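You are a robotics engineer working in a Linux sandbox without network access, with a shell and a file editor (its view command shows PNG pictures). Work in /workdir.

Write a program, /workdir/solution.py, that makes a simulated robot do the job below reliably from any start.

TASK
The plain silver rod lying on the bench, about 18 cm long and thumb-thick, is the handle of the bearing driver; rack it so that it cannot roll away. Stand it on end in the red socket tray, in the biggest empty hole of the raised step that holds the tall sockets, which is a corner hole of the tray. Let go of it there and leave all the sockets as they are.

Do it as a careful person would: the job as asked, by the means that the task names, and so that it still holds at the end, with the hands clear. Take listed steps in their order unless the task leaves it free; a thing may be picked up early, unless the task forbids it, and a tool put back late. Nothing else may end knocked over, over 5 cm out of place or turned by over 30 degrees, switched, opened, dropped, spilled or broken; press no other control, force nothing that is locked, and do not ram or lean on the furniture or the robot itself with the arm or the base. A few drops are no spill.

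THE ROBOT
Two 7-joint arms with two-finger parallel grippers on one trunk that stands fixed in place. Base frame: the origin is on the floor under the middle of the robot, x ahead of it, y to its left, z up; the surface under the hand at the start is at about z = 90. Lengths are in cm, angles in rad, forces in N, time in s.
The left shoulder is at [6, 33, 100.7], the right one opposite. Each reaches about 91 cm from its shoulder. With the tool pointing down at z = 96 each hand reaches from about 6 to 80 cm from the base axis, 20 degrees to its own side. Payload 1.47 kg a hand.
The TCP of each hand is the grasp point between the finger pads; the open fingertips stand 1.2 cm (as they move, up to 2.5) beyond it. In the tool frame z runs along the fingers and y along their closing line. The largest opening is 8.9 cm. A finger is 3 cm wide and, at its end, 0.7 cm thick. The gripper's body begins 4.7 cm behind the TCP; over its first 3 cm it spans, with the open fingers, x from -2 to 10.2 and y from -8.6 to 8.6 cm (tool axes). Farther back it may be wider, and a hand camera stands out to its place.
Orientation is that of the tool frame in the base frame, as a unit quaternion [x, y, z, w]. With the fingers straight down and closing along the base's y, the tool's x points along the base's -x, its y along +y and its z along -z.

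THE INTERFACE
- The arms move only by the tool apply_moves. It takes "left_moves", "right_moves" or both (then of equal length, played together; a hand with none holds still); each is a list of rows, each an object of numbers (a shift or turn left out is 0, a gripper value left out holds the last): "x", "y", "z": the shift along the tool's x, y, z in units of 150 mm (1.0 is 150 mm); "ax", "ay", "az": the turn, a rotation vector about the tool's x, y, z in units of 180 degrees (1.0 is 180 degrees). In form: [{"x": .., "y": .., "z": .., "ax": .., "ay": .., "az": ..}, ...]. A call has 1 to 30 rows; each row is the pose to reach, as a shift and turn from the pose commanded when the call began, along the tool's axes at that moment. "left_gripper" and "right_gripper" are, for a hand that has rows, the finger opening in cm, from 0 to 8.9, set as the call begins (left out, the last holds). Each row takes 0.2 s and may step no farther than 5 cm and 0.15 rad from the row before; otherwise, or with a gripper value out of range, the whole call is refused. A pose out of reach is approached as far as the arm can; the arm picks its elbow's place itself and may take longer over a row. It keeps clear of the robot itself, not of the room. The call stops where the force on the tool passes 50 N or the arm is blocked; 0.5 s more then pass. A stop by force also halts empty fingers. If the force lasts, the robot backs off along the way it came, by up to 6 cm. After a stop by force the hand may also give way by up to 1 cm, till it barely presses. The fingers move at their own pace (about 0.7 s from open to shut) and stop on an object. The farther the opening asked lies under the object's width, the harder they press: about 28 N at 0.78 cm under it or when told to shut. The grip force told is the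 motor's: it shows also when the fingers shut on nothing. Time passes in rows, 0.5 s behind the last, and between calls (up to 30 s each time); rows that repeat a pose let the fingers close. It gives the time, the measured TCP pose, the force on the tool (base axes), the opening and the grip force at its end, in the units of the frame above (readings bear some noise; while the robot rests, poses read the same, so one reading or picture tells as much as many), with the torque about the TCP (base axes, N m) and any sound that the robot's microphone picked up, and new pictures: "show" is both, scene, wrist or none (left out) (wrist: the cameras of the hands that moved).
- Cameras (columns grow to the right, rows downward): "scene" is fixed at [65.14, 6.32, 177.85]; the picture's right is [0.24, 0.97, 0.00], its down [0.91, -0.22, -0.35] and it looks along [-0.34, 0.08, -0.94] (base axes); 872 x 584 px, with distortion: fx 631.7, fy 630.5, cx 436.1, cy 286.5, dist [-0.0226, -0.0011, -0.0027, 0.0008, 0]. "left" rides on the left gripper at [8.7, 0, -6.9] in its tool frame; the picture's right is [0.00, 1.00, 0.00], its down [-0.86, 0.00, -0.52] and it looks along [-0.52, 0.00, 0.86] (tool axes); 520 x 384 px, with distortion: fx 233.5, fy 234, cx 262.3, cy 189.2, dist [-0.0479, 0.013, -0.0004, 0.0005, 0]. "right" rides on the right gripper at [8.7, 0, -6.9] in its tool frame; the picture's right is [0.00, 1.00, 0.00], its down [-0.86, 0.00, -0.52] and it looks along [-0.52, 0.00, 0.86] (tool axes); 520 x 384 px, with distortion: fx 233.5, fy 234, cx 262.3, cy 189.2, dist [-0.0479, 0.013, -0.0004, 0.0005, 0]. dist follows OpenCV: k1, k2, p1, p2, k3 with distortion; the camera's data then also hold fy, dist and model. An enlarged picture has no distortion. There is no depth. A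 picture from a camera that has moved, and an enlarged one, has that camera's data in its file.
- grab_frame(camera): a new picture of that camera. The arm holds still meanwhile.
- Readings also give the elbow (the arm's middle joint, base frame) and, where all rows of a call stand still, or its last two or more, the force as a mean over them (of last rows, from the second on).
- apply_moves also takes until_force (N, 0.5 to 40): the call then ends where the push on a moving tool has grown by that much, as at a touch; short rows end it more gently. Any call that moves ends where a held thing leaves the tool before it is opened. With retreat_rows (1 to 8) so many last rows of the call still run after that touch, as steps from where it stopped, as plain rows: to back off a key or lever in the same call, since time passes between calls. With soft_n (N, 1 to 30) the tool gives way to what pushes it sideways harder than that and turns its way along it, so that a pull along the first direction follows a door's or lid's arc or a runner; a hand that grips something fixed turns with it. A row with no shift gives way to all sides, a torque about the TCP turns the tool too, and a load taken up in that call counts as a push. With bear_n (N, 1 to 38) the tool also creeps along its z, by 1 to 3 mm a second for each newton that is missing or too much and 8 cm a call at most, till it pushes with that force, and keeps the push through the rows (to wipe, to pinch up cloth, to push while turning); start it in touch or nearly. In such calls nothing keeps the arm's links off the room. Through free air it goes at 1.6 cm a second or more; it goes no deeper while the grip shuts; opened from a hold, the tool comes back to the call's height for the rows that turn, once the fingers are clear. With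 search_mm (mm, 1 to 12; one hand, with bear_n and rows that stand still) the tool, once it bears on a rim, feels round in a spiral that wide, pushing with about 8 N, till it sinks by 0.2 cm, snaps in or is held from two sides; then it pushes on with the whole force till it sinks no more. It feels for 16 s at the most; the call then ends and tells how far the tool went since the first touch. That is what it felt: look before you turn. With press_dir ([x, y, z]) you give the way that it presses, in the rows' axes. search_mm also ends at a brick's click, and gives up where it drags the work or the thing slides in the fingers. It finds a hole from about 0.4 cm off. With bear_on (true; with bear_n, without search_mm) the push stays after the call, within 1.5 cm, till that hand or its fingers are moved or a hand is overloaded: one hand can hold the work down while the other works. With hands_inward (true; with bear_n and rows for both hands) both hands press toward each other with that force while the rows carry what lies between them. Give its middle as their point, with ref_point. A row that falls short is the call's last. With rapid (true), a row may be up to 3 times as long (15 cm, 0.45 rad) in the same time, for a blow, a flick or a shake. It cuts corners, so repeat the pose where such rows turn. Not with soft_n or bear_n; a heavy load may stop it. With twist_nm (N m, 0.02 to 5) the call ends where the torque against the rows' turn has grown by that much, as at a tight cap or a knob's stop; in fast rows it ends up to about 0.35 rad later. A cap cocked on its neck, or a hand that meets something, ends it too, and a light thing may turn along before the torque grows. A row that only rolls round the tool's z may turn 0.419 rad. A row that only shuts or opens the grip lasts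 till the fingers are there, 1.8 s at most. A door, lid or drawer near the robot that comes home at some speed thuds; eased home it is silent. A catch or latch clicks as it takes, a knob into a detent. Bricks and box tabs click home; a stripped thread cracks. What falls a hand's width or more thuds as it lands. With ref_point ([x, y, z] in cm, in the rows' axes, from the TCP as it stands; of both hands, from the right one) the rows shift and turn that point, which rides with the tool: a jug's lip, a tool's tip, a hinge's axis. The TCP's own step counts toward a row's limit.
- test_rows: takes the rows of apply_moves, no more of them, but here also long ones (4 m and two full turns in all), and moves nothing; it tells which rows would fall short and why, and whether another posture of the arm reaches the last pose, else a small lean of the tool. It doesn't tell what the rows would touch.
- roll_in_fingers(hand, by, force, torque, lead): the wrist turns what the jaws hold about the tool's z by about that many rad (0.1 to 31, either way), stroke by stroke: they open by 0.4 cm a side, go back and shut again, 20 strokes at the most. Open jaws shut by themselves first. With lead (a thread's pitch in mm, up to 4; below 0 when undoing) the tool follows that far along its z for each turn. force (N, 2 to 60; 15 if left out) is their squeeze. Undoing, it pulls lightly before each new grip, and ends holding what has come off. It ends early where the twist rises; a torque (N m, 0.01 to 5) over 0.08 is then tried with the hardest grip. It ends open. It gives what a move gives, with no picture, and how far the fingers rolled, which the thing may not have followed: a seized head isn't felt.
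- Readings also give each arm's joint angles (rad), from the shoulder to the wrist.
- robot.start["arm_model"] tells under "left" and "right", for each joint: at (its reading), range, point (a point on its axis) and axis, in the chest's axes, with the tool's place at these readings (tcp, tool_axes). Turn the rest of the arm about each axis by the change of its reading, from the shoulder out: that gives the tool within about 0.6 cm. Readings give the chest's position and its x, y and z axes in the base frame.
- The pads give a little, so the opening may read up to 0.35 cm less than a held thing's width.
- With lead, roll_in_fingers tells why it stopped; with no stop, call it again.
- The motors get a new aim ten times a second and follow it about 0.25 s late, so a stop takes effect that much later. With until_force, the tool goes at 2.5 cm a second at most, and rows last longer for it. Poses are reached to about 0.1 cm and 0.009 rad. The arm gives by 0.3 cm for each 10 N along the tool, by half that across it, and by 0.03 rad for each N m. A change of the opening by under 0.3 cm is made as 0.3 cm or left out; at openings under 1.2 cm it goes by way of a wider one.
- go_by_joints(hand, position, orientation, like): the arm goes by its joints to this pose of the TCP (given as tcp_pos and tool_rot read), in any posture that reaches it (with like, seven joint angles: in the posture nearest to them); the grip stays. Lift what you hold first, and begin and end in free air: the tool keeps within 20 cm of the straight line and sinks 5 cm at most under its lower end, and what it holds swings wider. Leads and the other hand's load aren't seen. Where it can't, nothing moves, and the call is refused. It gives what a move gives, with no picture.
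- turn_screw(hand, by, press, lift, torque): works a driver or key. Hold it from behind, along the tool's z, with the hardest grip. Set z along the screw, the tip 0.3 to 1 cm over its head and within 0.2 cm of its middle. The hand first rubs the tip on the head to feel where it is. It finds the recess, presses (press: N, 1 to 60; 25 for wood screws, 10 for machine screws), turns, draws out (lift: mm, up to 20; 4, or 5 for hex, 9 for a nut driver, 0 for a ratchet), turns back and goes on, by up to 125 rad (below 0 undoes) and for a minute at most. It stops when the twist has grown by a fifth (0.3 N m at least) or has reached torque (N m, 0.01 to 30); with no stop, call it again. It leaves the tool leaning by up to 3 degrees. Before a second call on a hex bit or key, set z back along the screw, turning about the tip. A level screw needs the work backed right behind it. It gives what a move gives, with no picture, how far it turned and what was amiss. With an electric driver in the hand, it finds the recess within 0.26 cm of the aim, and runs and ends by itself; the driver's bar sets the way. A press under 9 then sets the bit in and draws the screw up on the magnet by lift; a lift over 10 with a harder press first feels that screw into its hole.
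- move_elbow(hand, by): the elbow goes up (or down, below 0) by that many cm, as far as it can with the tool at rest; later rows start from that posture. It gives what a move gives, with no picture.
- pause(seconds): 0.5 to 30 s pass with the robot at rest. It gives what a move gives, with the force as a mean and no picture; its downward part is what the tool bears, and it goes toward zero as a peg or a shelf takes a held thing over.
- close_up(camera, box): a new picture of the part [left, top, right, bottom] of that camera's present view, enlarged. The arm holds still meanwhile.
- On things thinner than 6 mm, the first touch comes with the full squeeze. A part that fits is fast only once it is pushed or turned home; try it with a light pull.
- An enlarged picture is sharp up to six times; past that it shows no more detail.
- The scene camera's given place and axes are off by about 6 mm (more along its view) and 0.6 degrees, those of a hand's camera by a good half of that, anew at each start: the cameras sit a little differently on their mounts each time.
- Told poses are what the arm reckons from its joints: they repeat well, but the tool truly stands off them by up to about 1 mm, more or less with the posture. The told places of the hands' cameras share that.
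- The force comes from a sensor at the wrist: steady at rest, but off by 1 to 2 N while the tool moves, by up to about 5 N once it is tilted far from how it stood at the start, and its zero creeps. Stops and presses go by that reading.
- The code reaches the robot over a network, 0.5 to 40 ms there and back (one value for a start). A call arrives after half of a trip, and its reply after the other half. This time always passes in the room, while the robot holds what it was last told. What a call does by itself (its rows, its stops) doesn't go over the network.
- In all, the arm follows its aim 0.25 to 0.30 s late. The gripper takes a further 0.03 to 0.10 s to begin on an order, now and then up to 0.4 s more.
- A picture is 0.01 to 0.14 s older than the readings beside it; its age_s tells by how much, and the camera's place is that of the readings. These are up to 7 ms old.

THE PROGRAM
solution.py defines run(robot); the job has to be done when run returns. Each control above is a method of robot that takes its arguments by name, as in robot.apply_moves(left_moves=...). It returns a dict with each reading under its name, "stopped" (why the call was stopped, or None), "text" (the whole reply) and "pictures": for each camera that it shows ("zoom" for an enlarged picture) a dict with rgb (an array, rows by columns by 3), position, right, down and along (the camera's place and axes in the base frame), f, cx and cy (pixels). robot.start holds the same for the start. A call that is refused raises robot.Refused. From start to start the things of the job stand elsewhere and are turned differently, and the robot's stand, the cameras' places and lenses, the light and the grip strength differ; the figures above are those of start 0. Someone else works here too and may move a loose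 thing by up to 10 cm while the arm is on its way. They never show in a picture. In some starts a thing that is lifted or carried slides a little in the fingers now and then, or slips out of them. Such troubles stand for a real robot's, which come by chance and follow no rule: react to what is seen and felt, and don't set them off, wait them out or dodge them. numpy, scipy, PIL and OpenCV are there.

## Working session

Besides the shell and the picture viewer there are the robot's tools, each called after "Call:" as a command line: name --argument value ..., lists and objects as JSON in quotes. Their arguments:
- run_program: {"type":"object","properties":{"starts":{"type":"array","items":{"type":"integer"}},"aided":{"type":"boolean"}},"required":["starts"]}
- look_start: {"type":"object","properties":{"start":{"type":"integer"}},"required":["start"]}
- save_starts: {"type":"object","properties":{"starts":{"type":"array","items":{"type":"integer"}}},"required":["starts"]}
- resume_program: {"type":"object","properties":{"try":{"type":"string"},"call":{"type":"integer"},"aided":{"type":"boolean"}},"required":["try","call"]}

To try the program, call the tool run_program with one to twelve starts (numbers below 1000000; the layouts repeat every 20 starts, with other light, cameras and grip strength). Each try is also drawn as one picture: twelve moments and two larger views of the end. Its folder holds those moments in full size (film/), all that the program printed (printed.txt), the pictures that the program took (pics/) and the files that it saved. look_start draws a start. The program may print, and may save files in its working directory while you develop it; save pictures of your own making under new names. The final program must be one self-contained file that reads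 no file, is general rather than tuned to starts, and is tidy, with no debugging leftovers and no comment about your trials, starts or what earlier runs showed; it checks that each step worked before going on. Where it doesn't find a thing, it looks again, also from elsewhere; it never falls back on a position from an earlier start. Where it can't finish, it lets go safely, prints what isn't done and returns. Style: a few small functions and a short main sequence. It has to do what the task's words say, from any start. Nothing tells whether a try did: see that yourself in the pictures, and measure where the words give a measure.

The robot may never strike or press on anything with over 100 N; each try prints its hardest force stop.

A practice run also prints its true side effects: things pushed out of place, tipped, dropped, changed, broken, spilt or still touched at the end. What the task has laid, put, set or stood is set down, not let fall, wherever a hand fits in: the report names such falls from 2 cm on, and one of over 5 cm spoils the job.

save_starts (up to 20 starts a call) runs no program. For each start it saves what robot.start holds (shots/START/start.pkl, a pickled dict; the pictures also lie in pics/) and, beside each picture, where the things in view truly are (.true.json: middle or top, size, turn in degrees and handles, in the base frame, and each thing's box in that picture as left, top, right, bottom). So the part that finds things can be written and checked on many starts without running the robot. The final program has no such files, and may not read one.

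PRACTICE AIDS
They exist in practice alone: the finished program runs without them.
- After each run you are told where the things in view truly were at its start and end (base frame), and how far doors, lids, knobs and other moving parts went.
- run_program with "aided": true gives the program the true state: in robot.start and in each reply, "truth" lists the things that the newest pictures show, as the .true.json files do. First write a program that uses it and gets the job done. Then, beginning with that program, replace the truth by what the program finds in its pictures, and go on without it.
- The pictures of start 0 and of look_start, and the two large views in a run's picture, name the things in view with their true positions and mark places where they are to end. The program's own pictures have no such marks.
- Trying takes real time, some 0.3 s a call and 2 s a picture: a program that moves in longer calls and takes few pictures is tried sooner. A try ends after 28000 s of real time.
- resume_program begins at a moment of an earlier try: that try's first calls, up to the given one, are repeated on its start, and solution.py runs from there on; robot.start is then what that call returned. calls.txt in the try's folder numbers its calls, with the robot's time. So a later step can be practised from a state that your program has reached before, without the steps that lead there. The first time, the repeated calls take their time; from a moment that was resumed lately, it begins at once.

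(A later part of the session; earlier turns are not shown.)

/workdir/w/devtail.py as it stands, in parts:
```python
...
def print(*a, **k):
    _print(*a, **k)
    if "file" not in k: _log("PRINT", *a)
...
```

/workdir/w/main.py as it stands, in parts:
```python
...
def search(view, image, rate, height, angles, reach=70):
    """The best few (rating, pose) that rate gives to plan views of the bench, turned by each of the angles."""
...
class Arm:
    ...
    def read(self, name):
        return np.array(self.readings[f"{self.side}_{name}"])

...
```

Call:
run_program --starts '[50000,50101,50202,50303,50404,50505,50606,50707,50808,50909]'

```text
start 50000: the program ran to its end; ended at 98 s after 58 calls; force stops 0; side effects: none; picture: runs/040_start50000/film.png
truly, at the start (base frame, cm): driver handle middle [35.1, 4.8, 91.2], turned -106.0 degrees; red tray back row 1 hole top [62.7, 12.3, 90.4], turned -105.0 degrees; short socket middle [61.0, 20.5, 91.7], turned -139.0 degrees; short socket middle [61.8, 22.6, 91.8], turned -35.0 degrees; short socket middle [60.4, 18.4, 91.7], turned -107.0 degrees; short socket middle [62.5, 25.0, 91.8], turned -109.0 degrees; short socket middle [59.9, 16.4, 91.7], turned -131.0 degrees; short socket middle [63.3, 27.6, 91.8], turned -105.0 degrees; short socket middle [59.3, 14.4, 91.7], turned -111.0 degrees; short socket middle [64.1, 30.4, 91.8], turned -103.0 degrees; deep socket middle [66.9, 25.8, 93.5], turned -85.0 degrees; socket tray middle [65.4, 28.2, 91.9], turned -105.0 degrees; deep socket middle [67.8, 28.5, 93.5], turned -113.0 degrees; deep socket middle [68.7, 31.2, 93.5], turned -83.0 degrees; deep socket middle [69.4, 33.6, 93.5], turned 65.0 degrees; deep socket middle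 [70.2, 35.8, 93.5], turned 25.0 degrees
truly, at the end (base frame, cm): driver handle middle [62.9, 12.5, 99.6], turned -44.0 degrees; red tray back row 1 hole top [62.7, 12.3, 90.4], turned -105.0 degrees; tester hex middle [45.3, -48.9, 95.0], turned to 0.0 degrees (shut 0.0, open 60.0); red peak pointer middle [49.8, -46.7, 94.6], turned to 0.0 degrees (shut 0.0, open 62.0)
truly, parts that move: tester hex turns from 0 (shut) to 60 (open) degrees: 0 at the start, 0 to 0 on the way, 0 at the end; red peak pointer turns from 0 (shut) to 62 (open) degrees: 0 at the start, 0 to 0 on the way, 0 at the end
Setting the rod down: the rod sits badly in the fingers.
Done: the rod stands in the corner hole of the red tray.

start 50101: the program ran to its end; ended at 133 s after 76 calls; force stops 0; side effects: none; picture: runs/040_start50101/film.png
truly, at the start (base frame, cm): driver handle middle [53.0, 3.6, 91.2], turned 105.0 degrees; red tray back row 1 hole top [72.7, 2.3, 90.4], turned -105.0 degrees; short socket middle [69.3, 4.4, 91.7], turned -111.0 degrees; short socket middle [69.9, 6.4, 91.7], turned -131.0 degrees; short socket middle [70.4, 8.4, 91.7], turned -107.0 degrees; short socket middle [71.0, 10.5, 91.7], turned -139.0 degrees; short socket middle [71.8, 12.6, 91.8], turned -35.0 degrees; short socket middle [72.5, 15.0, 91.8], turned -109.0 degrees
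truly, at the end (base frame, cm): driver handle middle [72.7, 2.3, 99.6], turned -1.0 degrees; red tray back row 1 hole top [72.7, 2.3, 90.4], turned -105.0 degrees
truly, parts that move: tester hex turns from 0 (shut) to 60 (open) degrees: 0 at the start, 0 to 0 on the way, 0 at the end; red peak pointer turns from 0 (shut) to 62 (open) degrees: 0 at the start, 0 to 0 on the way, 0 at the end
Setback: the rod is no longer where it was seen.
Setback: stopped in row 5 (left hand): the held thing left the tool; the commanded pose is now the measured one.
Done: the rod stands in the corner hole of the red tray.

start 50202: the program ran to its end; ended at 77 s after 39 calls; force stops 0; side effects: none; picture: runs/040_start50202/film.png
truly, at the start (base frame, cm): driver handle middle [48.1, -19.7, 91.2], turned 115.0 degrees; red tray back row 1 hole top [67.7, 2.3, 90.4], turned -105.0 degrees; short socket middle [64.3, 4.4, 91.7], turned -111.0 degrees; short socket middle [64.9, 6.4, 91.7], turned -131.0 degrees; short socket middle [65.4, 8.4, 91.7], turned -107.0 degrees; short socket middle [66.0, 10.5, 91.7], turned -139.0 degrees; short socket middle [66.8, 12.6, 91.8], turned -35.0 degrees; short socket middle [67.5, 15.0, 91.8], turned -109.0 degrees; short socket middle [68.3, 17.6, 91.8], turned -105.0 degrees; short socket middle [69.1, 20.4, 91.8], turned -103.0 degrees; deep socket middle [71.9, 15.8, 93.5], turned -85.0 degrees; socket tray middle [70.4, 18.2, 91.9], turned -105.0 degrees; deep socket middle [72.8, 18.5, 93.5], turned -113.0 degrees; deep socket middle [73.7, 21.2, 93.5], turned -83.0 degrees; deep socket middle [74.4, 23.6, 93.5], turned 65.0 degrees
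truly, at the end (base frame, cm): driver handle middle [67.7, 2.3, 99.6], turned 23.0 degrees; red tray back row 1 hole top [67.7, 2.3, 90.4], turned -105.0 degrees; tester hex middle [50.2, -58.9, 95.0], turned to 0.0 degrees (shut 0.0, open 60.0); red peak pointer middle [54.8, -56.7, 94.6], turned to 0.0 degrees (shut 0.0, open 62.0)
truly, parts that move: tester hex turns from 0 (shut) to 60 (open) degrees: 0 at the start, 0 to 0 on the way, 0 at the end; red peak pointer turns from 0 (shut) to 62 (open) degrees: 0 at the start, 0 to 0 on the way, 0 at the end
Done: the rod stands in the corner hole of the red tray.

start 50303: the program ran to its end; ended at 107 s after 60 calls; force stops 0; side effects: none; picture: runs/040_start50303/film.png
truly, at the start (base frame, cm): driver handle middle [53.4, 9.4, 91.2], turned 124.0 degrees; red tray back row 1 hole top [67.7, 7.3, 90.4], turned -105.0 degrees; short socket middle [64.9, 11.4, 91.7], turned -131.0 degrees; short socket middle [65.4, 13.4, 91.7], turned -107.0 degrees; short socket middle [64.3, 9.4, 91.7], turned -111.0 degrees; short socket middle [66.0, 15.5, 91.7], turned -139.0 degrees; short socket middle [66.8, 17.6, 91.8], turned -35.0 degrees; short socket middle [67.5, 20.0, 91.8], turned -109.0 degrees; short socket middle [68.3, 22.6, 91.8], turned -105.0 degrees; short socket middle [69.1, 25.4, 91.8], turned -103.0 degrees; deep socket middle [71.9, 20.8, 93.5], turned -85.0 degrees; socket tray middle [70.4, 23.2, 91.9], turned -105.0 degrees; deep socket middle [72.8, 23.5, 93.5], turned -113.0 degrees
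truly, at the end (base frame, cm): driver handle middle [67.7, 7.3, 99.6], turned -19.0 degrees; red tray back row 1 hole top [67.7, 7.3, 90.4], turned -105.0 degrees; tester hex middle [50.2, -53.9, 95.0], turned to 0.0 degrees (shut 0.0, open 60.0); red peak pointer middle [54.8, -51.7, 94.6], turned to 0.0 degrees (shut 0.0, open 62.0)
truly, parts that move: tester hex turns from 0 (shut) to 60 (open) degrees: 0 at the start, 0 to 0 on the way, 0 at the end; red peak pointer turns from 0 (shut) to 62 (open) degrees: 0 at the start, 0 to 0 on the way, 0 at the end
Setback: stopped in row 13 (left hand): the held thing left the tool; the commanded pose is now the measured one.
Done: the rod stands in the corner hole of the red tray.

start 50404: the program ran to its end; ended at 80 s after 40 calls; force stops 0; side effects: none; picture: runs/040_start50404/film.png
truly, at the start (base frame, cm): driver handle middle [61.6, -38.0, 91.2], turned 124.0 degrees; red tray back row 1 hole top [72.7, 2.3, 90.4], turned -105.0 degrees; tester hex middle [55.2, -58.9, 95.0], turned to 0.0 degrees (shut 0.0, open 60.0); vice screw bar middle [34.0, -96.0, 94.6], turned to 0.0 degrees (shut 0.0, open 200.0); vice jaw middle [41.0, -96.0, 97.0], slid to 0.0 (shut 0.0, open 8.0); red peak pointer middle [59.8, -56.7, 94.6], turned to 0.0 degrees (shut 0.0, open 62.0); short socket middle [69.3, 4.4, 91.7], turned -111.0 degrees; short socket middle [69.9, 6.4, 91.7], turned -131.0 degrees; short socket middle [70.4, 8.4, 91.7], turned -107.0 degrees; short socket middle [71.0, 10.5, 91.7], turned -139.0 degrees; short socket middle [71.8, 12.6, 91.8], turned -35.0 degrees; short socket middle [72.5, 15.0, 91.8], turned -109.0 degrees; short socket middle [73.3, 17.6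, 91.8], turned -105.0 degrees; short socket middle [74.1, 20.4, 91.8], turned -103.0 degrees
truly, at the end (base frame, cm): driver handle middle [72.7, 2.3, 99.6], turned -25.0 degrees; red tray back row 1 hole top [72.7, 2.3, 90.4], turned -105.0 degrees; tester hex middle [55.2, -58.9, 95.0], turned to 0.0 degrees (shut 0.0, open 60.0); red peak pointer middle [59.8, -56.7, 94.6], turned to 0.0 degrees (shut 0.0, open 62.0)
truly, parts that move: tester hex turns from 0 (shut) to 60 (open) degrees: 0 at the start, 0 to 0 on the way, 0 at the end; vice screw bar turns from 0 (shut) to 200 (open) degrees: 0 at the start, 0 to 0 on the way, 0 at the end; vice jaw slides from 0 (shut) to 80 (open) mm: 0 at the start, 0 to 0 on the way, 0 at the end; red peak pointer turns from 0 (shut) to 62 (open) degrees: 0 at the start, 0 to 0 on the way, 0 at the end; parts scale tare button slides from 0 (shut) to 2 (open) mm: -0 at the start, -0 to -0 on the way, -0 at the end
Done: the rod stands in the corner hole of the red tray.

start 50505: the program ran to its end; ended at 135 s after 77 calls; force stops 0; side effects: none; picture: runs/040_start50505/film.png
truly, at the start (base frame, cm): driver handle middle [45.1, -4.5, 91.2], turned -87.0 degrees; red tray back row 1 hole top [67.7, 12.3, 90.4], turned -105.0 degrees; short socket middle [64.3, 14.4, 91.7], turned -111.0 degrees; short socket middle [64.9, 16.4, 91.7], turned -131.0 degrees; short socket middle [65.4, 18.4, 91.7], turned -107.0 degrees; short socket middle [66.0, 20.5, 91.7], turned -139.0 degrees; short socket middle [66.8, 22.6, 91.8], turned -35.0 degrees; short socket middle [67.5, 25.0, 91.8], turned -109.0 degrees; short socket middle [68.3, 27.6, 91.8], turned -105.0 degrees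; short socket middle [69.1, 30.4, 91.8], turned -103.0 degrees; deep socket middle [71.9, 25.8, 93.5], turned -85.0 degrees; socket tray middle [70.4, 28.2, 91.9], turned -105.0 degrees
truly, at the end (base frame, cm): driver handle middle [67.6, 12.3, 99.6], turned -51.0 degrees; red tray back row 1 hole top [67.7, 12.3, 90.4], turned -105.0 degrees
truly, parts that move: tester hex turns from 0 (shut) to 60 (open) degrees: 0 at the start, 0 to 0 on the way, 0 at the end; red peak pointer turns from 0 (shut) to 62 (open) degrees: 0 at the start, 0 to 0 on the way, 0 at the end
Setback: the rod is no longer where it was seen.
Setting the rod down: the rod sits badly in the fingers.
Done: the rod stands in the corner hole of the red tray.

start 50606: the program ran to its end; ended at 418 s after 287 calls; force stops 0; side effects: none; picture: runs/040_start50606/film.png
truly, at the start (base frame, cm): driver handle middle [56.1, -14.4, 91.2], turned 67.0 degrees; red tray back row 1 hole top [72.7, 2.3, 90.4], turned -105.0 degrees; short socket middle [69.9, 6.4, 91.7], turned -131.0 degrees; short socket middle [70.4, 8.4, 91.7], turned -107.0 degrees; short socket middle [69.3, 4.4, 91.7], turned -111.0 degrees; short socket middle [71.0, 10.5, 91.7], turned -139.0 degrees; short socket middle [71.8, 12.6, 91.8], turned -35.0 degrees; short socket middle [72.5, 15.0, 91.8], turned -109.0 degrees; short socket middle [73.3, 17.6, 91.8], turned -105.0 degrees; short socket middle [74.1, 20.4, 91.8], turned -103.0 degrees
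truly, at the end (base frame, cm): driver handle middle [72.7, 2.2, 99.6], turned -17.0 degrees; red tray back row 1 hole top [72.7, 2.3, 90.4], turned -105.0 degrees; tester hex middle [55.2, -58.9, 95.0], turned to 0.0 degrees (shut 0.0, open 60.0); red peak pointer middle [59.8, -56.7, 94.6], turned to 0.0 degrees (shut 0.0, open 62.0)
truly, parts that move: tester hex turns from 0 (shut) to 60 (open) degrees: 0 at the start, 0 to 0 on the way, 0 at the end; red peak pointer turns from 0 (shut) to 62 (open) degrees: 0 at the start, 0 to 0 on the way, 0 at the end
Setback: stopped in row 8 (right hand): the held thing left the tool; the commanded pose is now the measured one.
Setback: stopped in row 5 (right hand): the held thing left the tool; the commanded pose is now the measured one.
Setback: stopped in row 5 (right hand): the held thing left the tool; the commanded pose is now the measured one.
Setback: stopped in row 10 (right hand): the held thing left the tool; the commanded pose is now the measured one.
Setback: stopped in row 5 (right hand): the held thing left the tool; the commanded pose is now the measured one.
Setback: stopped in row 9 (right hand): the held thing left the tool; the commanded pose is now the measured one.
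Setback: stopped in row 6 (right hand): the held thing left the tool; the commanded pose is now the measured one.
Setback: the rod cannot be stood up from this grip.
Setback: stopped in row 6 (right hand): the held thing left the tool; the commanded pose is now the measured one.
Setback: stopped in row 3 (right hand): the held thing left the tool; the commanded pose is now the measured one.
Setback: stopped in row 5 (right hand): the held thing left the tool; the commanded pose is now the measured one.
Setback: stopped in row 4 (right hand): the held thing left the tool; the commanded pose is now the measured one.
Done: the rod stands in the corner hole of the red tray.

start 50707: the program ran to its end; ended at 80 s after 39 calls; force stops 0; side effects: none; picture: runs/040_start50707/film.png
truly, at the start (base frame, cm): driver handle middle [49.5, 6.8, 91.2], turned 40.0 degrees; red tray back row 1 hole top [67.7, 7.3, 90.4], turned -105.0 degrees; short socket middle [64.9, 11.4, 91.7], turned -131.0 degrees; short socket middle [64.3, 9.4, 91.7], turned -111.0 degrees; short socket middle [65.4, 13.4, 91.7], turned -107.0 degrees; short socket middle [66.0, 15.5, 91.7], turned -139.0 degrees; short socket middle [66.8, 17.6, 91.8], turned -35.0 degrees; short socket middle [67.5, 20.0, 91.8], turned -109.0 degrees; short socket middle [68.3, 22.6, 91.8], turned -105.0 degrees; short socket middle [69.1, 25.4, 91.8], turned -103.0 degrees; deep socket middle [71.9, 20.8, 93.5], turned -85.0 degrees; socket tray middle [70.4, 23.2, 91.9], turned -105.0 degrees; deep socket middle [72.8, 23.5, 93.5], turned -113.0 degrees; deep socket middle [73.6, 26.2, 93.5], turned -83.0 degrees
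truly, at the end (base frame, cm): driver handle middle [67.5, 7.4, 99.6], turned -34.0 degrees; red tray back row 1 hole top [67.7, 7.3, 90.4], turned -105.0 degrees; tester hex middle [50.3, -53.8, 95.0], turned to 0.0 degrees (shut 0.0, open 60.0); red peak pointer middle [54.8, -51.7, 94.6], turned to 0.0 degrees (shut 0.0, open 62.0)
truly, parts that move: tester hex turns from 0 (shut) to 60 (open) degrees: 0 at the start, 0 to 0 on the way, 0 at the end; red peak pointer turns from 0 (shut) to 62 (open) degrees: 0 at the start, 0 to 0 on the way, 0 at the end
Done: the rod stands in the corner hole of the red tray.

start 50808: the program ran to its end; ended at 103 s after 56 calls; force stops 0; side effects: none; picture: runs/040_start50808/film.png
truly, at the start (base frame, cm): driver handle middle [36.0, 3.7, 91.2], turned 4.0 degrees; red tray back row 1 hole top [62.7, 7.3, 90.4], turned -105.0 degrees; short socket middle [59.3, 9.4, 91.7], turned -111.0 degrees; short socket middle [59.9, 11.4, 91.7], turned -131.0 degrees; short socket middle [60.4, 13.4, 91.7], turned -107.0 degrees; short socket middle [61.0, 15.5, 91.7], turned -139.0 degrees; short socket middle [61.8, 17.6, 91.8], turned -35.0 degrees; short socket middle [62.5, 20.0, 91.8], turned -109.0 degrees; small drive adapter middle [68.7, 0.5, 91.7], turned -64.0 degrees; short socket middle [63.3, 22.6, 91.8], turned -105.0 degrees; large drive adapter middle [69.3, 2.5, 92.2], turned -62.0 degrees; short socket middle [64.1, 25.4, 91.8], turned -103.0 degrees; deep socket middle [66.9, 20.8, 93.5], turned -85.0 degrees; short socket middle [70.1, 4.5, 91.7], turned -152.0 degrees; deep socket middle [73.3, 0.0, 93.5], turned 36.0 degrees; socket tray middle [65.4, 23.2, 91.9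], turned -105.0 degrees
truly, at the end (base frame, cm): driver handle middle [62.7, 7.3, 99.6], turned -17.0 degrees; red tray back row 1 hole top [62.7, 7.3, 90.4], turned -105.0 degrees
Setback: stopped in row 5 (left hand): the held thing left the tool; the commanded pose is now the measured one.
Done: the rod stands in the corner hole of the red tray.

start 50909: the program ran to its end; ended at 112 s after 57 calls; force stops 0; side effects: none; picture: runs/040_start50909/film.png
truly, at the start (base frame, cm): driver handle middle [57.8, -27.2, 91.2], turned 18.0 degrees; red tray back row 1 hole top [67.7, 2.3, 90.4], turned -105.0 degrees; short socket middle [64.3, 4.4, 91.7], turned -111.0 degrees; short socket middle [64.9, 6.4, 91.7], turned -131.0 degrees; short socket middle [65.4, 8.4, 91.7], turned -107.0 degrees; short socket middle [66.0, 10.5, 91.7], turned -139.0 degrees; short socket middle [66.8, 12.6, 91.8], turned -35.0 degrees; short socket middle [67.5, 15.0, 91.8], turned -109.0 degrees; short socket middle [68.3, 17.6, 91.8], turned -105.0 degrees; tester hex middle [50.2, -58.9, 95.0], turned to 0.0 degrees (shut 0.0, open 60.0); short socket middle [69.1, 20.4, 91.8], turned -103.0 degrees
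truly, at the end (base frame, cm): driver handle middle [67.7, 2.3, 99.6], turned -17.0 degrees; red tray back row 1 hole top [67.7, 2.3, 90.4], turned -105.0 degrees; tester hex middle [50.2, -58.9, 95.0], turned to 0.0 degrees (shut 0.0, open 60.0); red peak pointer middle [54.8, -56.7, 94.6], turned to 0.0 degrees (shut 0.0, open 62.0)
truly, parts that move: tester hex turns from 0 (shut) to 60 (open) degrees: 0 at the start, 0 to 0 on the way, 0 at the end; red peak pointer turns from 0 (shut) to 62 (open) degrees: 0 at the start, 0 to 0 on the way, 0 at the end
Setback: the rod is no longer where it was seen.
Done: the rod stands in the corner hole of the red tray.
```

```bash
cd /workdir && ls runs/040_start50606 runs/040_start50606/pics | head -30; sed -n 1,75p runs/040_start50606/calls.txt | cut -c1-230
```

```text
runs/040_start50606:
calls.txt
film
film.png
pics
printed.txt
solution.py

runs/040_start50606/pics:
000_left.json
000_left.png
000_right.json
000_right.png
000_scene.json
000_scene.png
009_scene.json
009_scene.png
010_scene.json
010_scene.png
011_zoom.json
011_zoom.png
012_zoom.json
012_zoom.png
016_right.json
016_right.png
018_right.json
018_right.png
022_right.json
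022_right.png
024_right.json
1 1.0 s apply_moves
2 6.3 s apply_moves
3 8.1 s apply_moves
4 9.2 s apply_moves
5 14.6 s apply_moves
6 16.3 s apply_moves
7 16.3 s grab_frame
8 25.4 s grab_frame
9 26.8 s close_up
10 28.5 s close_up
11 29.3 s test_rows
12 33.8 s apply_moves
13 33.8 s grab_frame
14 37.2 s apply_moves
15 37.3 s grab_frame
16 39.5 s apply_moves
17 40.7 s apply_moves
18 40.7 s grab_frame
19 42.0 s pause
20 42.0 s grab_frame
21 44.6 s apply_moves
22 45.6 s pause
23 46.6 s pause
24 47.7 s apply_moves
25 51.9 s apply_moves
26 51.9 s grab_frame
27 53.9 s grab_frame
28 55.1 s close_up
29 55.7 s close_up
30 56.3 s test_rows
31 60.0 s apply_moves
32 60.0 s grab_frame
33 62.7 s apply_moves
34 62.7 s grab_frame
35 64.9 s apply_moves
36 66.0 s apply_moves
37 66.1 s grab_frame
38 67.3 s pause
39 67.3 s grab_frame
40 69.5 s apply_moves
41 70.5 s pause
42 71.5 s pause
43 72.7 s apply_moves
44 76.6 s apply_moves
45 76.6 s grab_frame
46 79.7 s grab_frame
47 81.4 s close_up
48 82.0 s close_up
49 82.6 s test_rows
50 86.3 s apply_moves
51 86.3 s grab_frame
52 89.2 s apply_moves
53 89.2 s grab_frame
54 91.4 s apply_moves
55 92.5 s apply_moves
56 92.6 s grab_frame
57 93.8 s pause
58 93.8 s grab_frame
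59 95.7 s apply_moves
60 96.7 s pause
61 97.8 s pause
62 98.9 s apply_moves
63 102.8 s apply_moves
64 102.8 s grab_frame
65 105.0 s grab_frame
66 106.0 s close_up
67 106.4 s close_up
68 106.8 s test_rows
69 110.6 s apply_moves
70 110.6 s grab_frame
71 113.4 s apply_moves
72 113.4 s grab_frame
73 115.6 s apply_moves
74 116.8 s apply_moves
75 116.8 s grab_frame
```

View /workdir/runs/040_start50606/film.png

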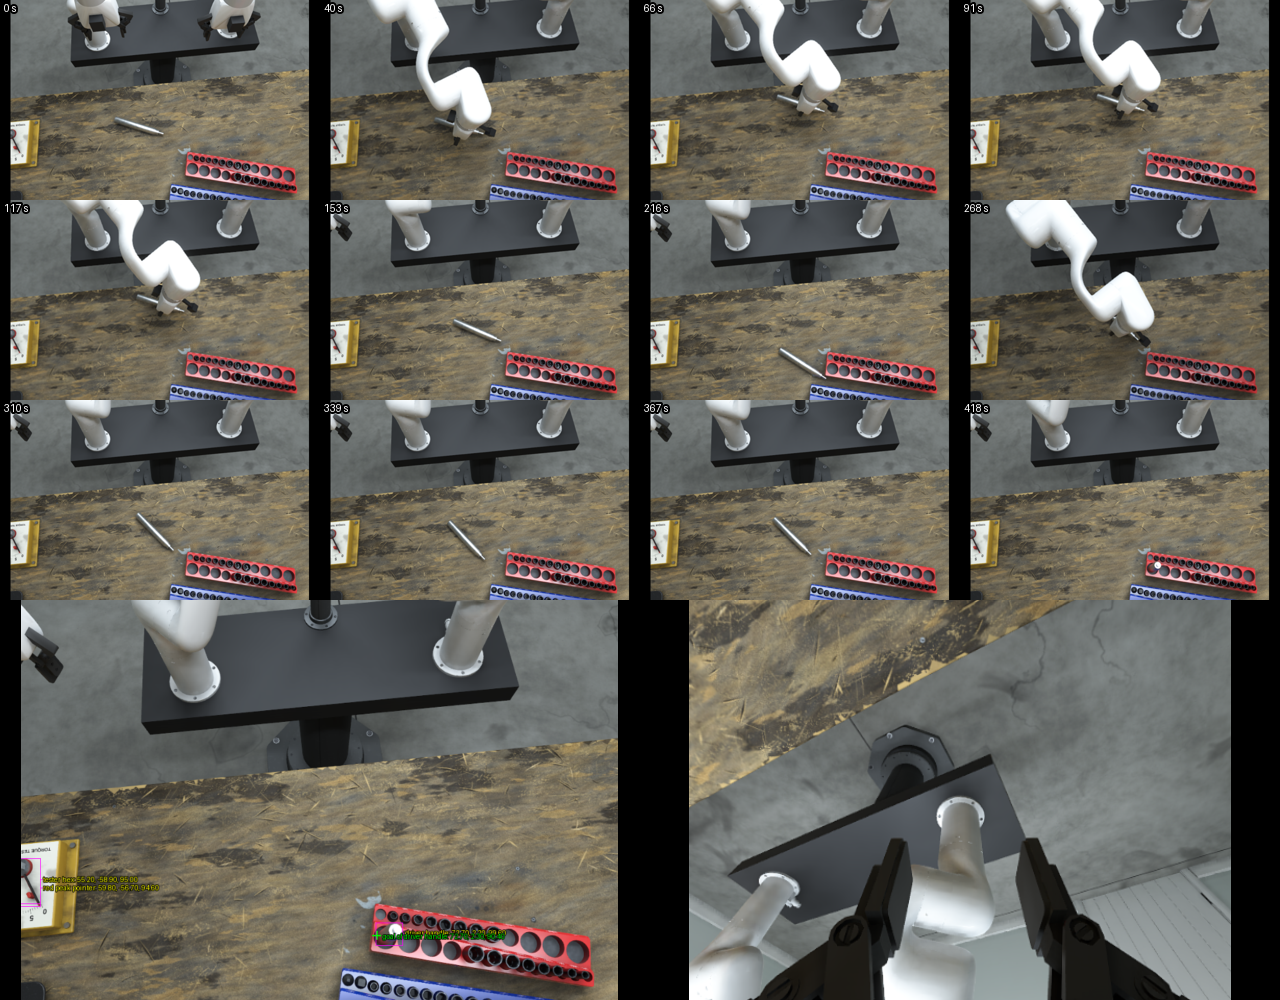

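```bash
cd /workdir && for d in runs/*/; do n=$(grep -c "held thing left" $d/printed.txt 2>/dev/null); s=$(grep -c "sits badly\|slid" $d/printed.txt 2>/dev/null); echo "$(basename $d):$n/$s"; done | tr '\n' ' ' | fold -w 200; echo; grep -h "held thing left" runs/*/printed.txt | grep -oE "row [0-9]+" | sort -k2 -n | uniq -c | tr '\n' ';'; echo; grep -h "held thing left" runs/*/printed.txt | grep -oE "(left|right) hand" | sort | uniq -c
```

```text
002_start0:0/0 003_start0:0/0 003_start1:0/0 003_start2:1/0 003_start4:0/0 004_start11:0/0 004_start13:0/0 004_start16:0/0 004_start2:0/0 004_start3:0/0 004_start5:0/0 004_start7:0/0 004_start9:0/0 00
5_start13:0/0 005_start16:0/0 006_start13:0/0 006_start16:0/0 006_start2:0/0 006_start9:0/0 007_start8:0/0 009_start10:0/0 009_start15:1/0 009_start18:0/0 009_start19:0/0 009_start31:0/0 009_start38:0
/0 009_start4:0/0 009_start6:0/0 010_start19:1/0 010_start4:0/0 010_start5:0/0 011_start19:0/0 012_start0:0/0 012_start13:1/0 012_start15:3/0 012_start16:1/0 012_start2:1/0 012_start3:0/0 012_start7:0
/0 012_start9:2/0 013_start1:0/0 013_start10:0/0 013_start11:3/0 013_start12:0/0 013_start14:3/0 013_start17:5/0 013_start18:0/0 013_start6:0/0 013_start8:0/0 014_start1:0/0 014_start6:0/0 015_start1:
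0/0 016_start1:0/1 016_start10:0/1 016_start12:0/2 017_start12:0/0 018_start1:0/0 018_start12:0/0 018_start6:0/0 018_start8:0/0 019_start1:0/0 020_start1:0/0 021_start100:0/0 021_start101:0/0 021_star
t102:0/0 021_start103:0/0 021_start104:0/0 021_start105:1/0 021_start106:0/0 021_start107:0/0 021_start108:0/0 021_start109:0/0 022_start105:2/0 023_start106:0/0 023_start108:0/0 024_start106:0/0 025_
start105:0/1 026_start108:0/0 027_start1:0/0 027_start12:0/0 027_start6:0/0 028_start110:3/0 028_start111:3/1 028_start112:2/0 028_start113:1/0 028_start114:0/0 028_start115:0/0 028_start116:0/0 028_s
tart117:0/0 028_start118:0/0 028_start119:0/0 029_start1028:0/0 029_start1129:0/0 029_start1230:0/0 029_start1331:1/0 029_start220:0/0 029_start321:0/0 029_start422:4/1 029_start523:3/0 029_start624:0
/0 029_start725:3/0 029_start826:5/0 029_start927:0/0 030_start10804:1/1 030_start2012:2/2 030_start20905:11/2 030_start31002:8/1 030_start3113:0/0 030_start41109:0/0 030_start4214:0/0 030_start5315:0
/1 030_start6416:0/0 030_start7517:0/0 030_start8618:0/0 030_start9719:0/0 031_start20905:0/0 032_start2012:0/2 033_start10804:0/0 033_start2012:0/0 033_start20905:4/0 033_start31002:2/4 033_start422:
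2/0 033_start826:0/0 034_start1:0/0 034_start12:0/0 034_start6:0/0 035_start1:0/0 036_start1:0/0 036_start10:0/0 036_start16:1/0 036_start5:3/2 037_start16:0/0 038_start16:2/0 039_start16:1/0 039_star
t2012:0/0 039_start31002:0/1 039_start5:2/1 040_start50000:0/1 040_start50101:1/0 040_start50202:0/0 040_start50303:1/0 040_start50404:0/0 040_start50505:0/1 040_start50606:11/0 040_start50707:0/0 040
_start50808:1/0 040_start50909:0/0 
      2 row 3;     10 row 4;     23 row 5;     14 row 6;     14 row 7;      6 row 8;     13 row 9;      4 row 10;      1 row 11;      3 row 13;      2 row 14;      1 row 15;      3 row 16;      2 row 17;      2 row 18;      2 row 22;      1 row 24;
     29 left hand
     74 right hand
```

```bash
cd /workdir && cat w/mont.py | head -20; ls runs/040_start50606/pics | grep right.png | tr '\n' ' '; echo; grep -n "gripper': 0\|left the tool\|held thing\|follow" runs/039_start5/log.txt | cut -c1-260 | head -24
```

```text
import sys,cv2,numpy as np
out=sys.argv[1]; cols=int(sys.argv[2]); W=int(sys.argv[3]); ims=[]
for f in sys.argv[4:]:
    im=cv2.imread(f); h=int(W*384/520); s=min(W/im.shape[1],h/im.shape[0])
    im=cv2.resize(im,None,fx=s,fy=s,interpolation=cv2.INTER_AREA if s<1 else cv2.INTER_CUBIC)
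    c=np.zeros((h,W,3),np.uint8); c[:im.shape[0],:im.shape[1]]=im[:h,:W]
    p=f.split('/'); cv2.putText(c,(p[1] if len(p)>2 else '')+' '+p[-1][:-4],(3,12),0,0.42,(0,255,255),1); ims.append(c)
while len(ims)%cols: ims.append(np.zeros_like(ims[0]))
cv2.imwrite(out,np.vstack([np.hstack(ims[i:i+cols]) for i in range(0,len(ims),cols)]))
000_right.png 016_right.png 018_right.png 022_right.png 024_right.png 039_right.png 041_right.png 045_right.png 047_right.png 062_right.png 064_right.png 068_right.png 070_right.png 085_right.png 087_right.png 091_right.png 093_right.png 106_right.png 109_right.png 112_right.png 114_right.png 127_right.png 130_right.png 133_right.png 135_right.png 155_right.png 158_right.png 161_right.png 163_right.png 182_right.png 184_right.png 188_right.png 190_right.png 193_right.png 206_right.png 208_right.png 212_right.png 214_right.png 226_right.png 228_right.png 231_right.png 233_right.png 247_right.png 249_right.png 252_right.png 254_right.png 269_right.png 271_right.png 274_right.png 276_right.png 290_right.png 292_right.png 295_right.png 297_right.png 303_right.png 306_right.png 309_right.png 312_right.png 316_right.png 
26:  32.8 #16 right 1 {'right_gripper': 0} [45.18, -5.44, 92.94] F [-0.7, -0.3, 0.3] q [0.3 0.8 1.8] w 2.39 25.6  [45.1, -4.5, 91.2] 
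31:  34.1        follow tight 0.56 wide 0.56 held [-0.57  0.05 -1.7 ] 15.2 foot [44.73  4.74 91.37] rise 0.4
32:  38.4 #20 right 24 {} [49.62, 2.44, 97.85] F [0.1, 0.0, -0.1] q [-0.3  1.2  1.6] w 0.0 20.3 stopped in row 15 (right hand): the held thing left the tool; the comm [52.4, 4.9, 91.2] 
33:  40.5 PRINT Setback: stopped in row 15 (right hand): the held thing left the tool; the commanded pose is now the measured one.
55:  60.5 #34 left 1 {'left_gripper': 0} [54.8, 5.12, 92.9] F [0.0, 0.0, -0.2] q [-0.1  1.5 -0.4] w 2.37 25.8  [54.0, 6.1, 91.2] 
60:  61.8        follow tight 0.64 wide 0.64 held [-0.48  0.26 -2.  ] 15.5 foot [48.94 13.46 90.99] rise 0.6
61:  63.8 #38 left 14 {} [53.33, 4.45, 97.1] F [0.3, 0.5, 0.1] q [-0.1  1.5 -0.3] w 0.0 18.3 stopped in row 5 (left hand): the held thing left the tool; the comman [54.7, 6.6, 91.2] 
62:  65.9 PRINT Setback: stopped in row 5 (left hand): the held thing left the tool; the commanded pose is now the measured one.
84:  84.0 #52 left 1 {'left_gripper': 0} [55.66, 5.89, 92.96] F [0.5, 0.0, 0.2] q [-0.1  1.5 -0.4] w 2.37 25.4  [54.8, 6.8, 91.2] 
89:  85.2        follow tight 0.68 wide 0.67 held [-0.39  0.24 -2.06] 15.6 foot [49.67 14.05 90.99] rise 0.5
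95:  93.7        follow tight 0.70 wide 0.70 held [-0.28  0.33 -1.93] 15.8 foot [54.05 -3.31 95.01] rise 89.5
98:  99.0        follow tight 0.23 wide 0.75 held [-4.14  0.27 -2.67] 18.2 foot [56.34  4.17 90.86] rise 87.4
101: 101.9        follow tight 0.75 wide 0.75 held [-4.16  0.26 -2.62] 17.8 foot [56.22  4.17 90.86] rise 87.8
109: 112.3 #73 left 1 {'left_gripper': 0} [55.0, 4.43, 100.7] F [-1.8, 0.3, -1.5] q [-2.2  0.7  2.5] w 2.28 25.9  [55.7, 4.3, 99.2] 
114: 114.7        follow tight 0.66 wide 0.64 held [-0.85  0.25 -0.56] 12.6 foot [54.95  4.6  90.54] rise 87.4
118: 117.6        follow tight 0.65 wide 0.65 held [-0.79  0.22 -0.72] 13.6 foot [55.25  4.5  94.77] rise 88.3
122: 120.1        follow tight 0.66 wide 0.66 held [-0.8   0.19 -0.7 ] 13.5 foot [56.18  4.26 94.87] rise 89.0
129: 129.5        follow tight 0.66 wide 0.67 held [-1.06  0.26 -1.11] 15.8 foot [67.47 11.   95.28] rise 87.7
133: 133.9        follow tight 0.73 wide 0.72 held [-1.09  0.32 -1.1 ] 15.8 foot [54.98 -3.32 95.52] rise 89.8
141: 146.1 #97 left 1 {'left_gripper': 0} [53.51, -3.18, 100.96] F [-1.1, 0.5, -1.5] q [-2.   0.8  2.4] w 2.32 25.7  [54.7, -3.4, 99.2] 
146: 148.5        follow tight 0.74 wide 0.74 held [-0.79  0.27 -1.69] 16.0 foot [55.15 -3.14 90.57] rise 88.7
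150: 151.5        follow tight 0.68 wide 0.67 held [-0.84  0.3  -1.62] 15.5 foot [54.95 -3.02 95.61] rise 89.2
154: 156.7        follow tight 0.71 wide 0.71 held [-1.1   0.28 -1.65] 15.1 foot [56.88  4.22 95.25] rise 89.6
161: 166.7        follow tight 0.67 wide 0.67 held [-1.15  0.24 -1.28] 12.8 foot [67.06 12.76 95.55] rise 87.3
```

```bash
cd /workdir && python - <<'E'
import re,glob,collections
rows=collections.defaultdict(lambda:[[],0,0])
for f in sorted(glob.glob('runs/*/log.txt')):
    s=int(re.search(r'start(\d+)',f).group(1)); t=open(f).read()
    g=[float(m.group(2)) for m in re.finditer(r" w (2\.\d+) (\d+\.\d+)",t) if float(m.group(2))>15]
    if not g: continue
    rows[s][0]+=g; rows[s][1]+=len(re.findall(r"#\d+ .*held thing left",t)); rows[s][2]+=len(re.findall(r"_gripper': 0\}",t))
import numpy as np
for s,(g,n,k) in sorted(rows.items(),key=lambda e:np.median(e[1][0])): print(s,'grip %.1f'%np.median(g),'slips',n,'grips',k)
E
```

```text
1 grip 20.8 slips 0 grips 33
11 grip 20.9 slips 3 grips 4
5 grip 25.8 slips 5 grips 13
826 grip 26.7 slips 0 grips 1
15 grip 26.8 slips 3 grips 4
105 grip 26.9 slips 2 grips 5
2012 grip 26.9 slips 0 grips 5
4 grip 27.7 slips 0 grips 1
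10804 grip 27.7 slips 0 grips 1
16 grip 27.8 slips 5 grips 15
14 grip 27.8 slips 3 grips 4
31002 grip 27.8 slips 2 grips 11
422 grip 27.8 slips 2 grips 3
7 grip 27.9 slips 0 grips 1
108 grip 27.9 slips 0 grips 3
0 grip 27.9 slips 0 grips 1
2 grip 27.9 slips 1 grips 2
13 grip 27.9 slips 1 grips 2
9 grip 27.9 slips 2 grips 3
10 grip 27.9 slips 0 grips 14
6 grip 27.9 slips 0 grips 22
8 grip 27.9 slips 0 grips 2
106 grip 27.9 slips 0 grips 4
17 grip 27.9 slips 5 grips 6
19 grip 28.0 slips 1 grips 2
12 grip 28.0 slips 0 grips 23
3 grip 28.1 slips 0 grips 1
18 grip 28.1 slips 0 grips 1
20905 grip 28.1 slips 4 grips 5
```

```bash
cd /workdir && P=runs/040_start50606/pics; python w/mont.py w/m.png 4 390 $P/024_right.png $P/047_right.png $P/070_right.png $P/093_right.png $P/114_right.png $P/135_right.png $P/163_right.png $P/190_right.png $P/214_right.png $P/254_right.png $P/276_right.png $P/297_right.png
```

```text
(no output)
```

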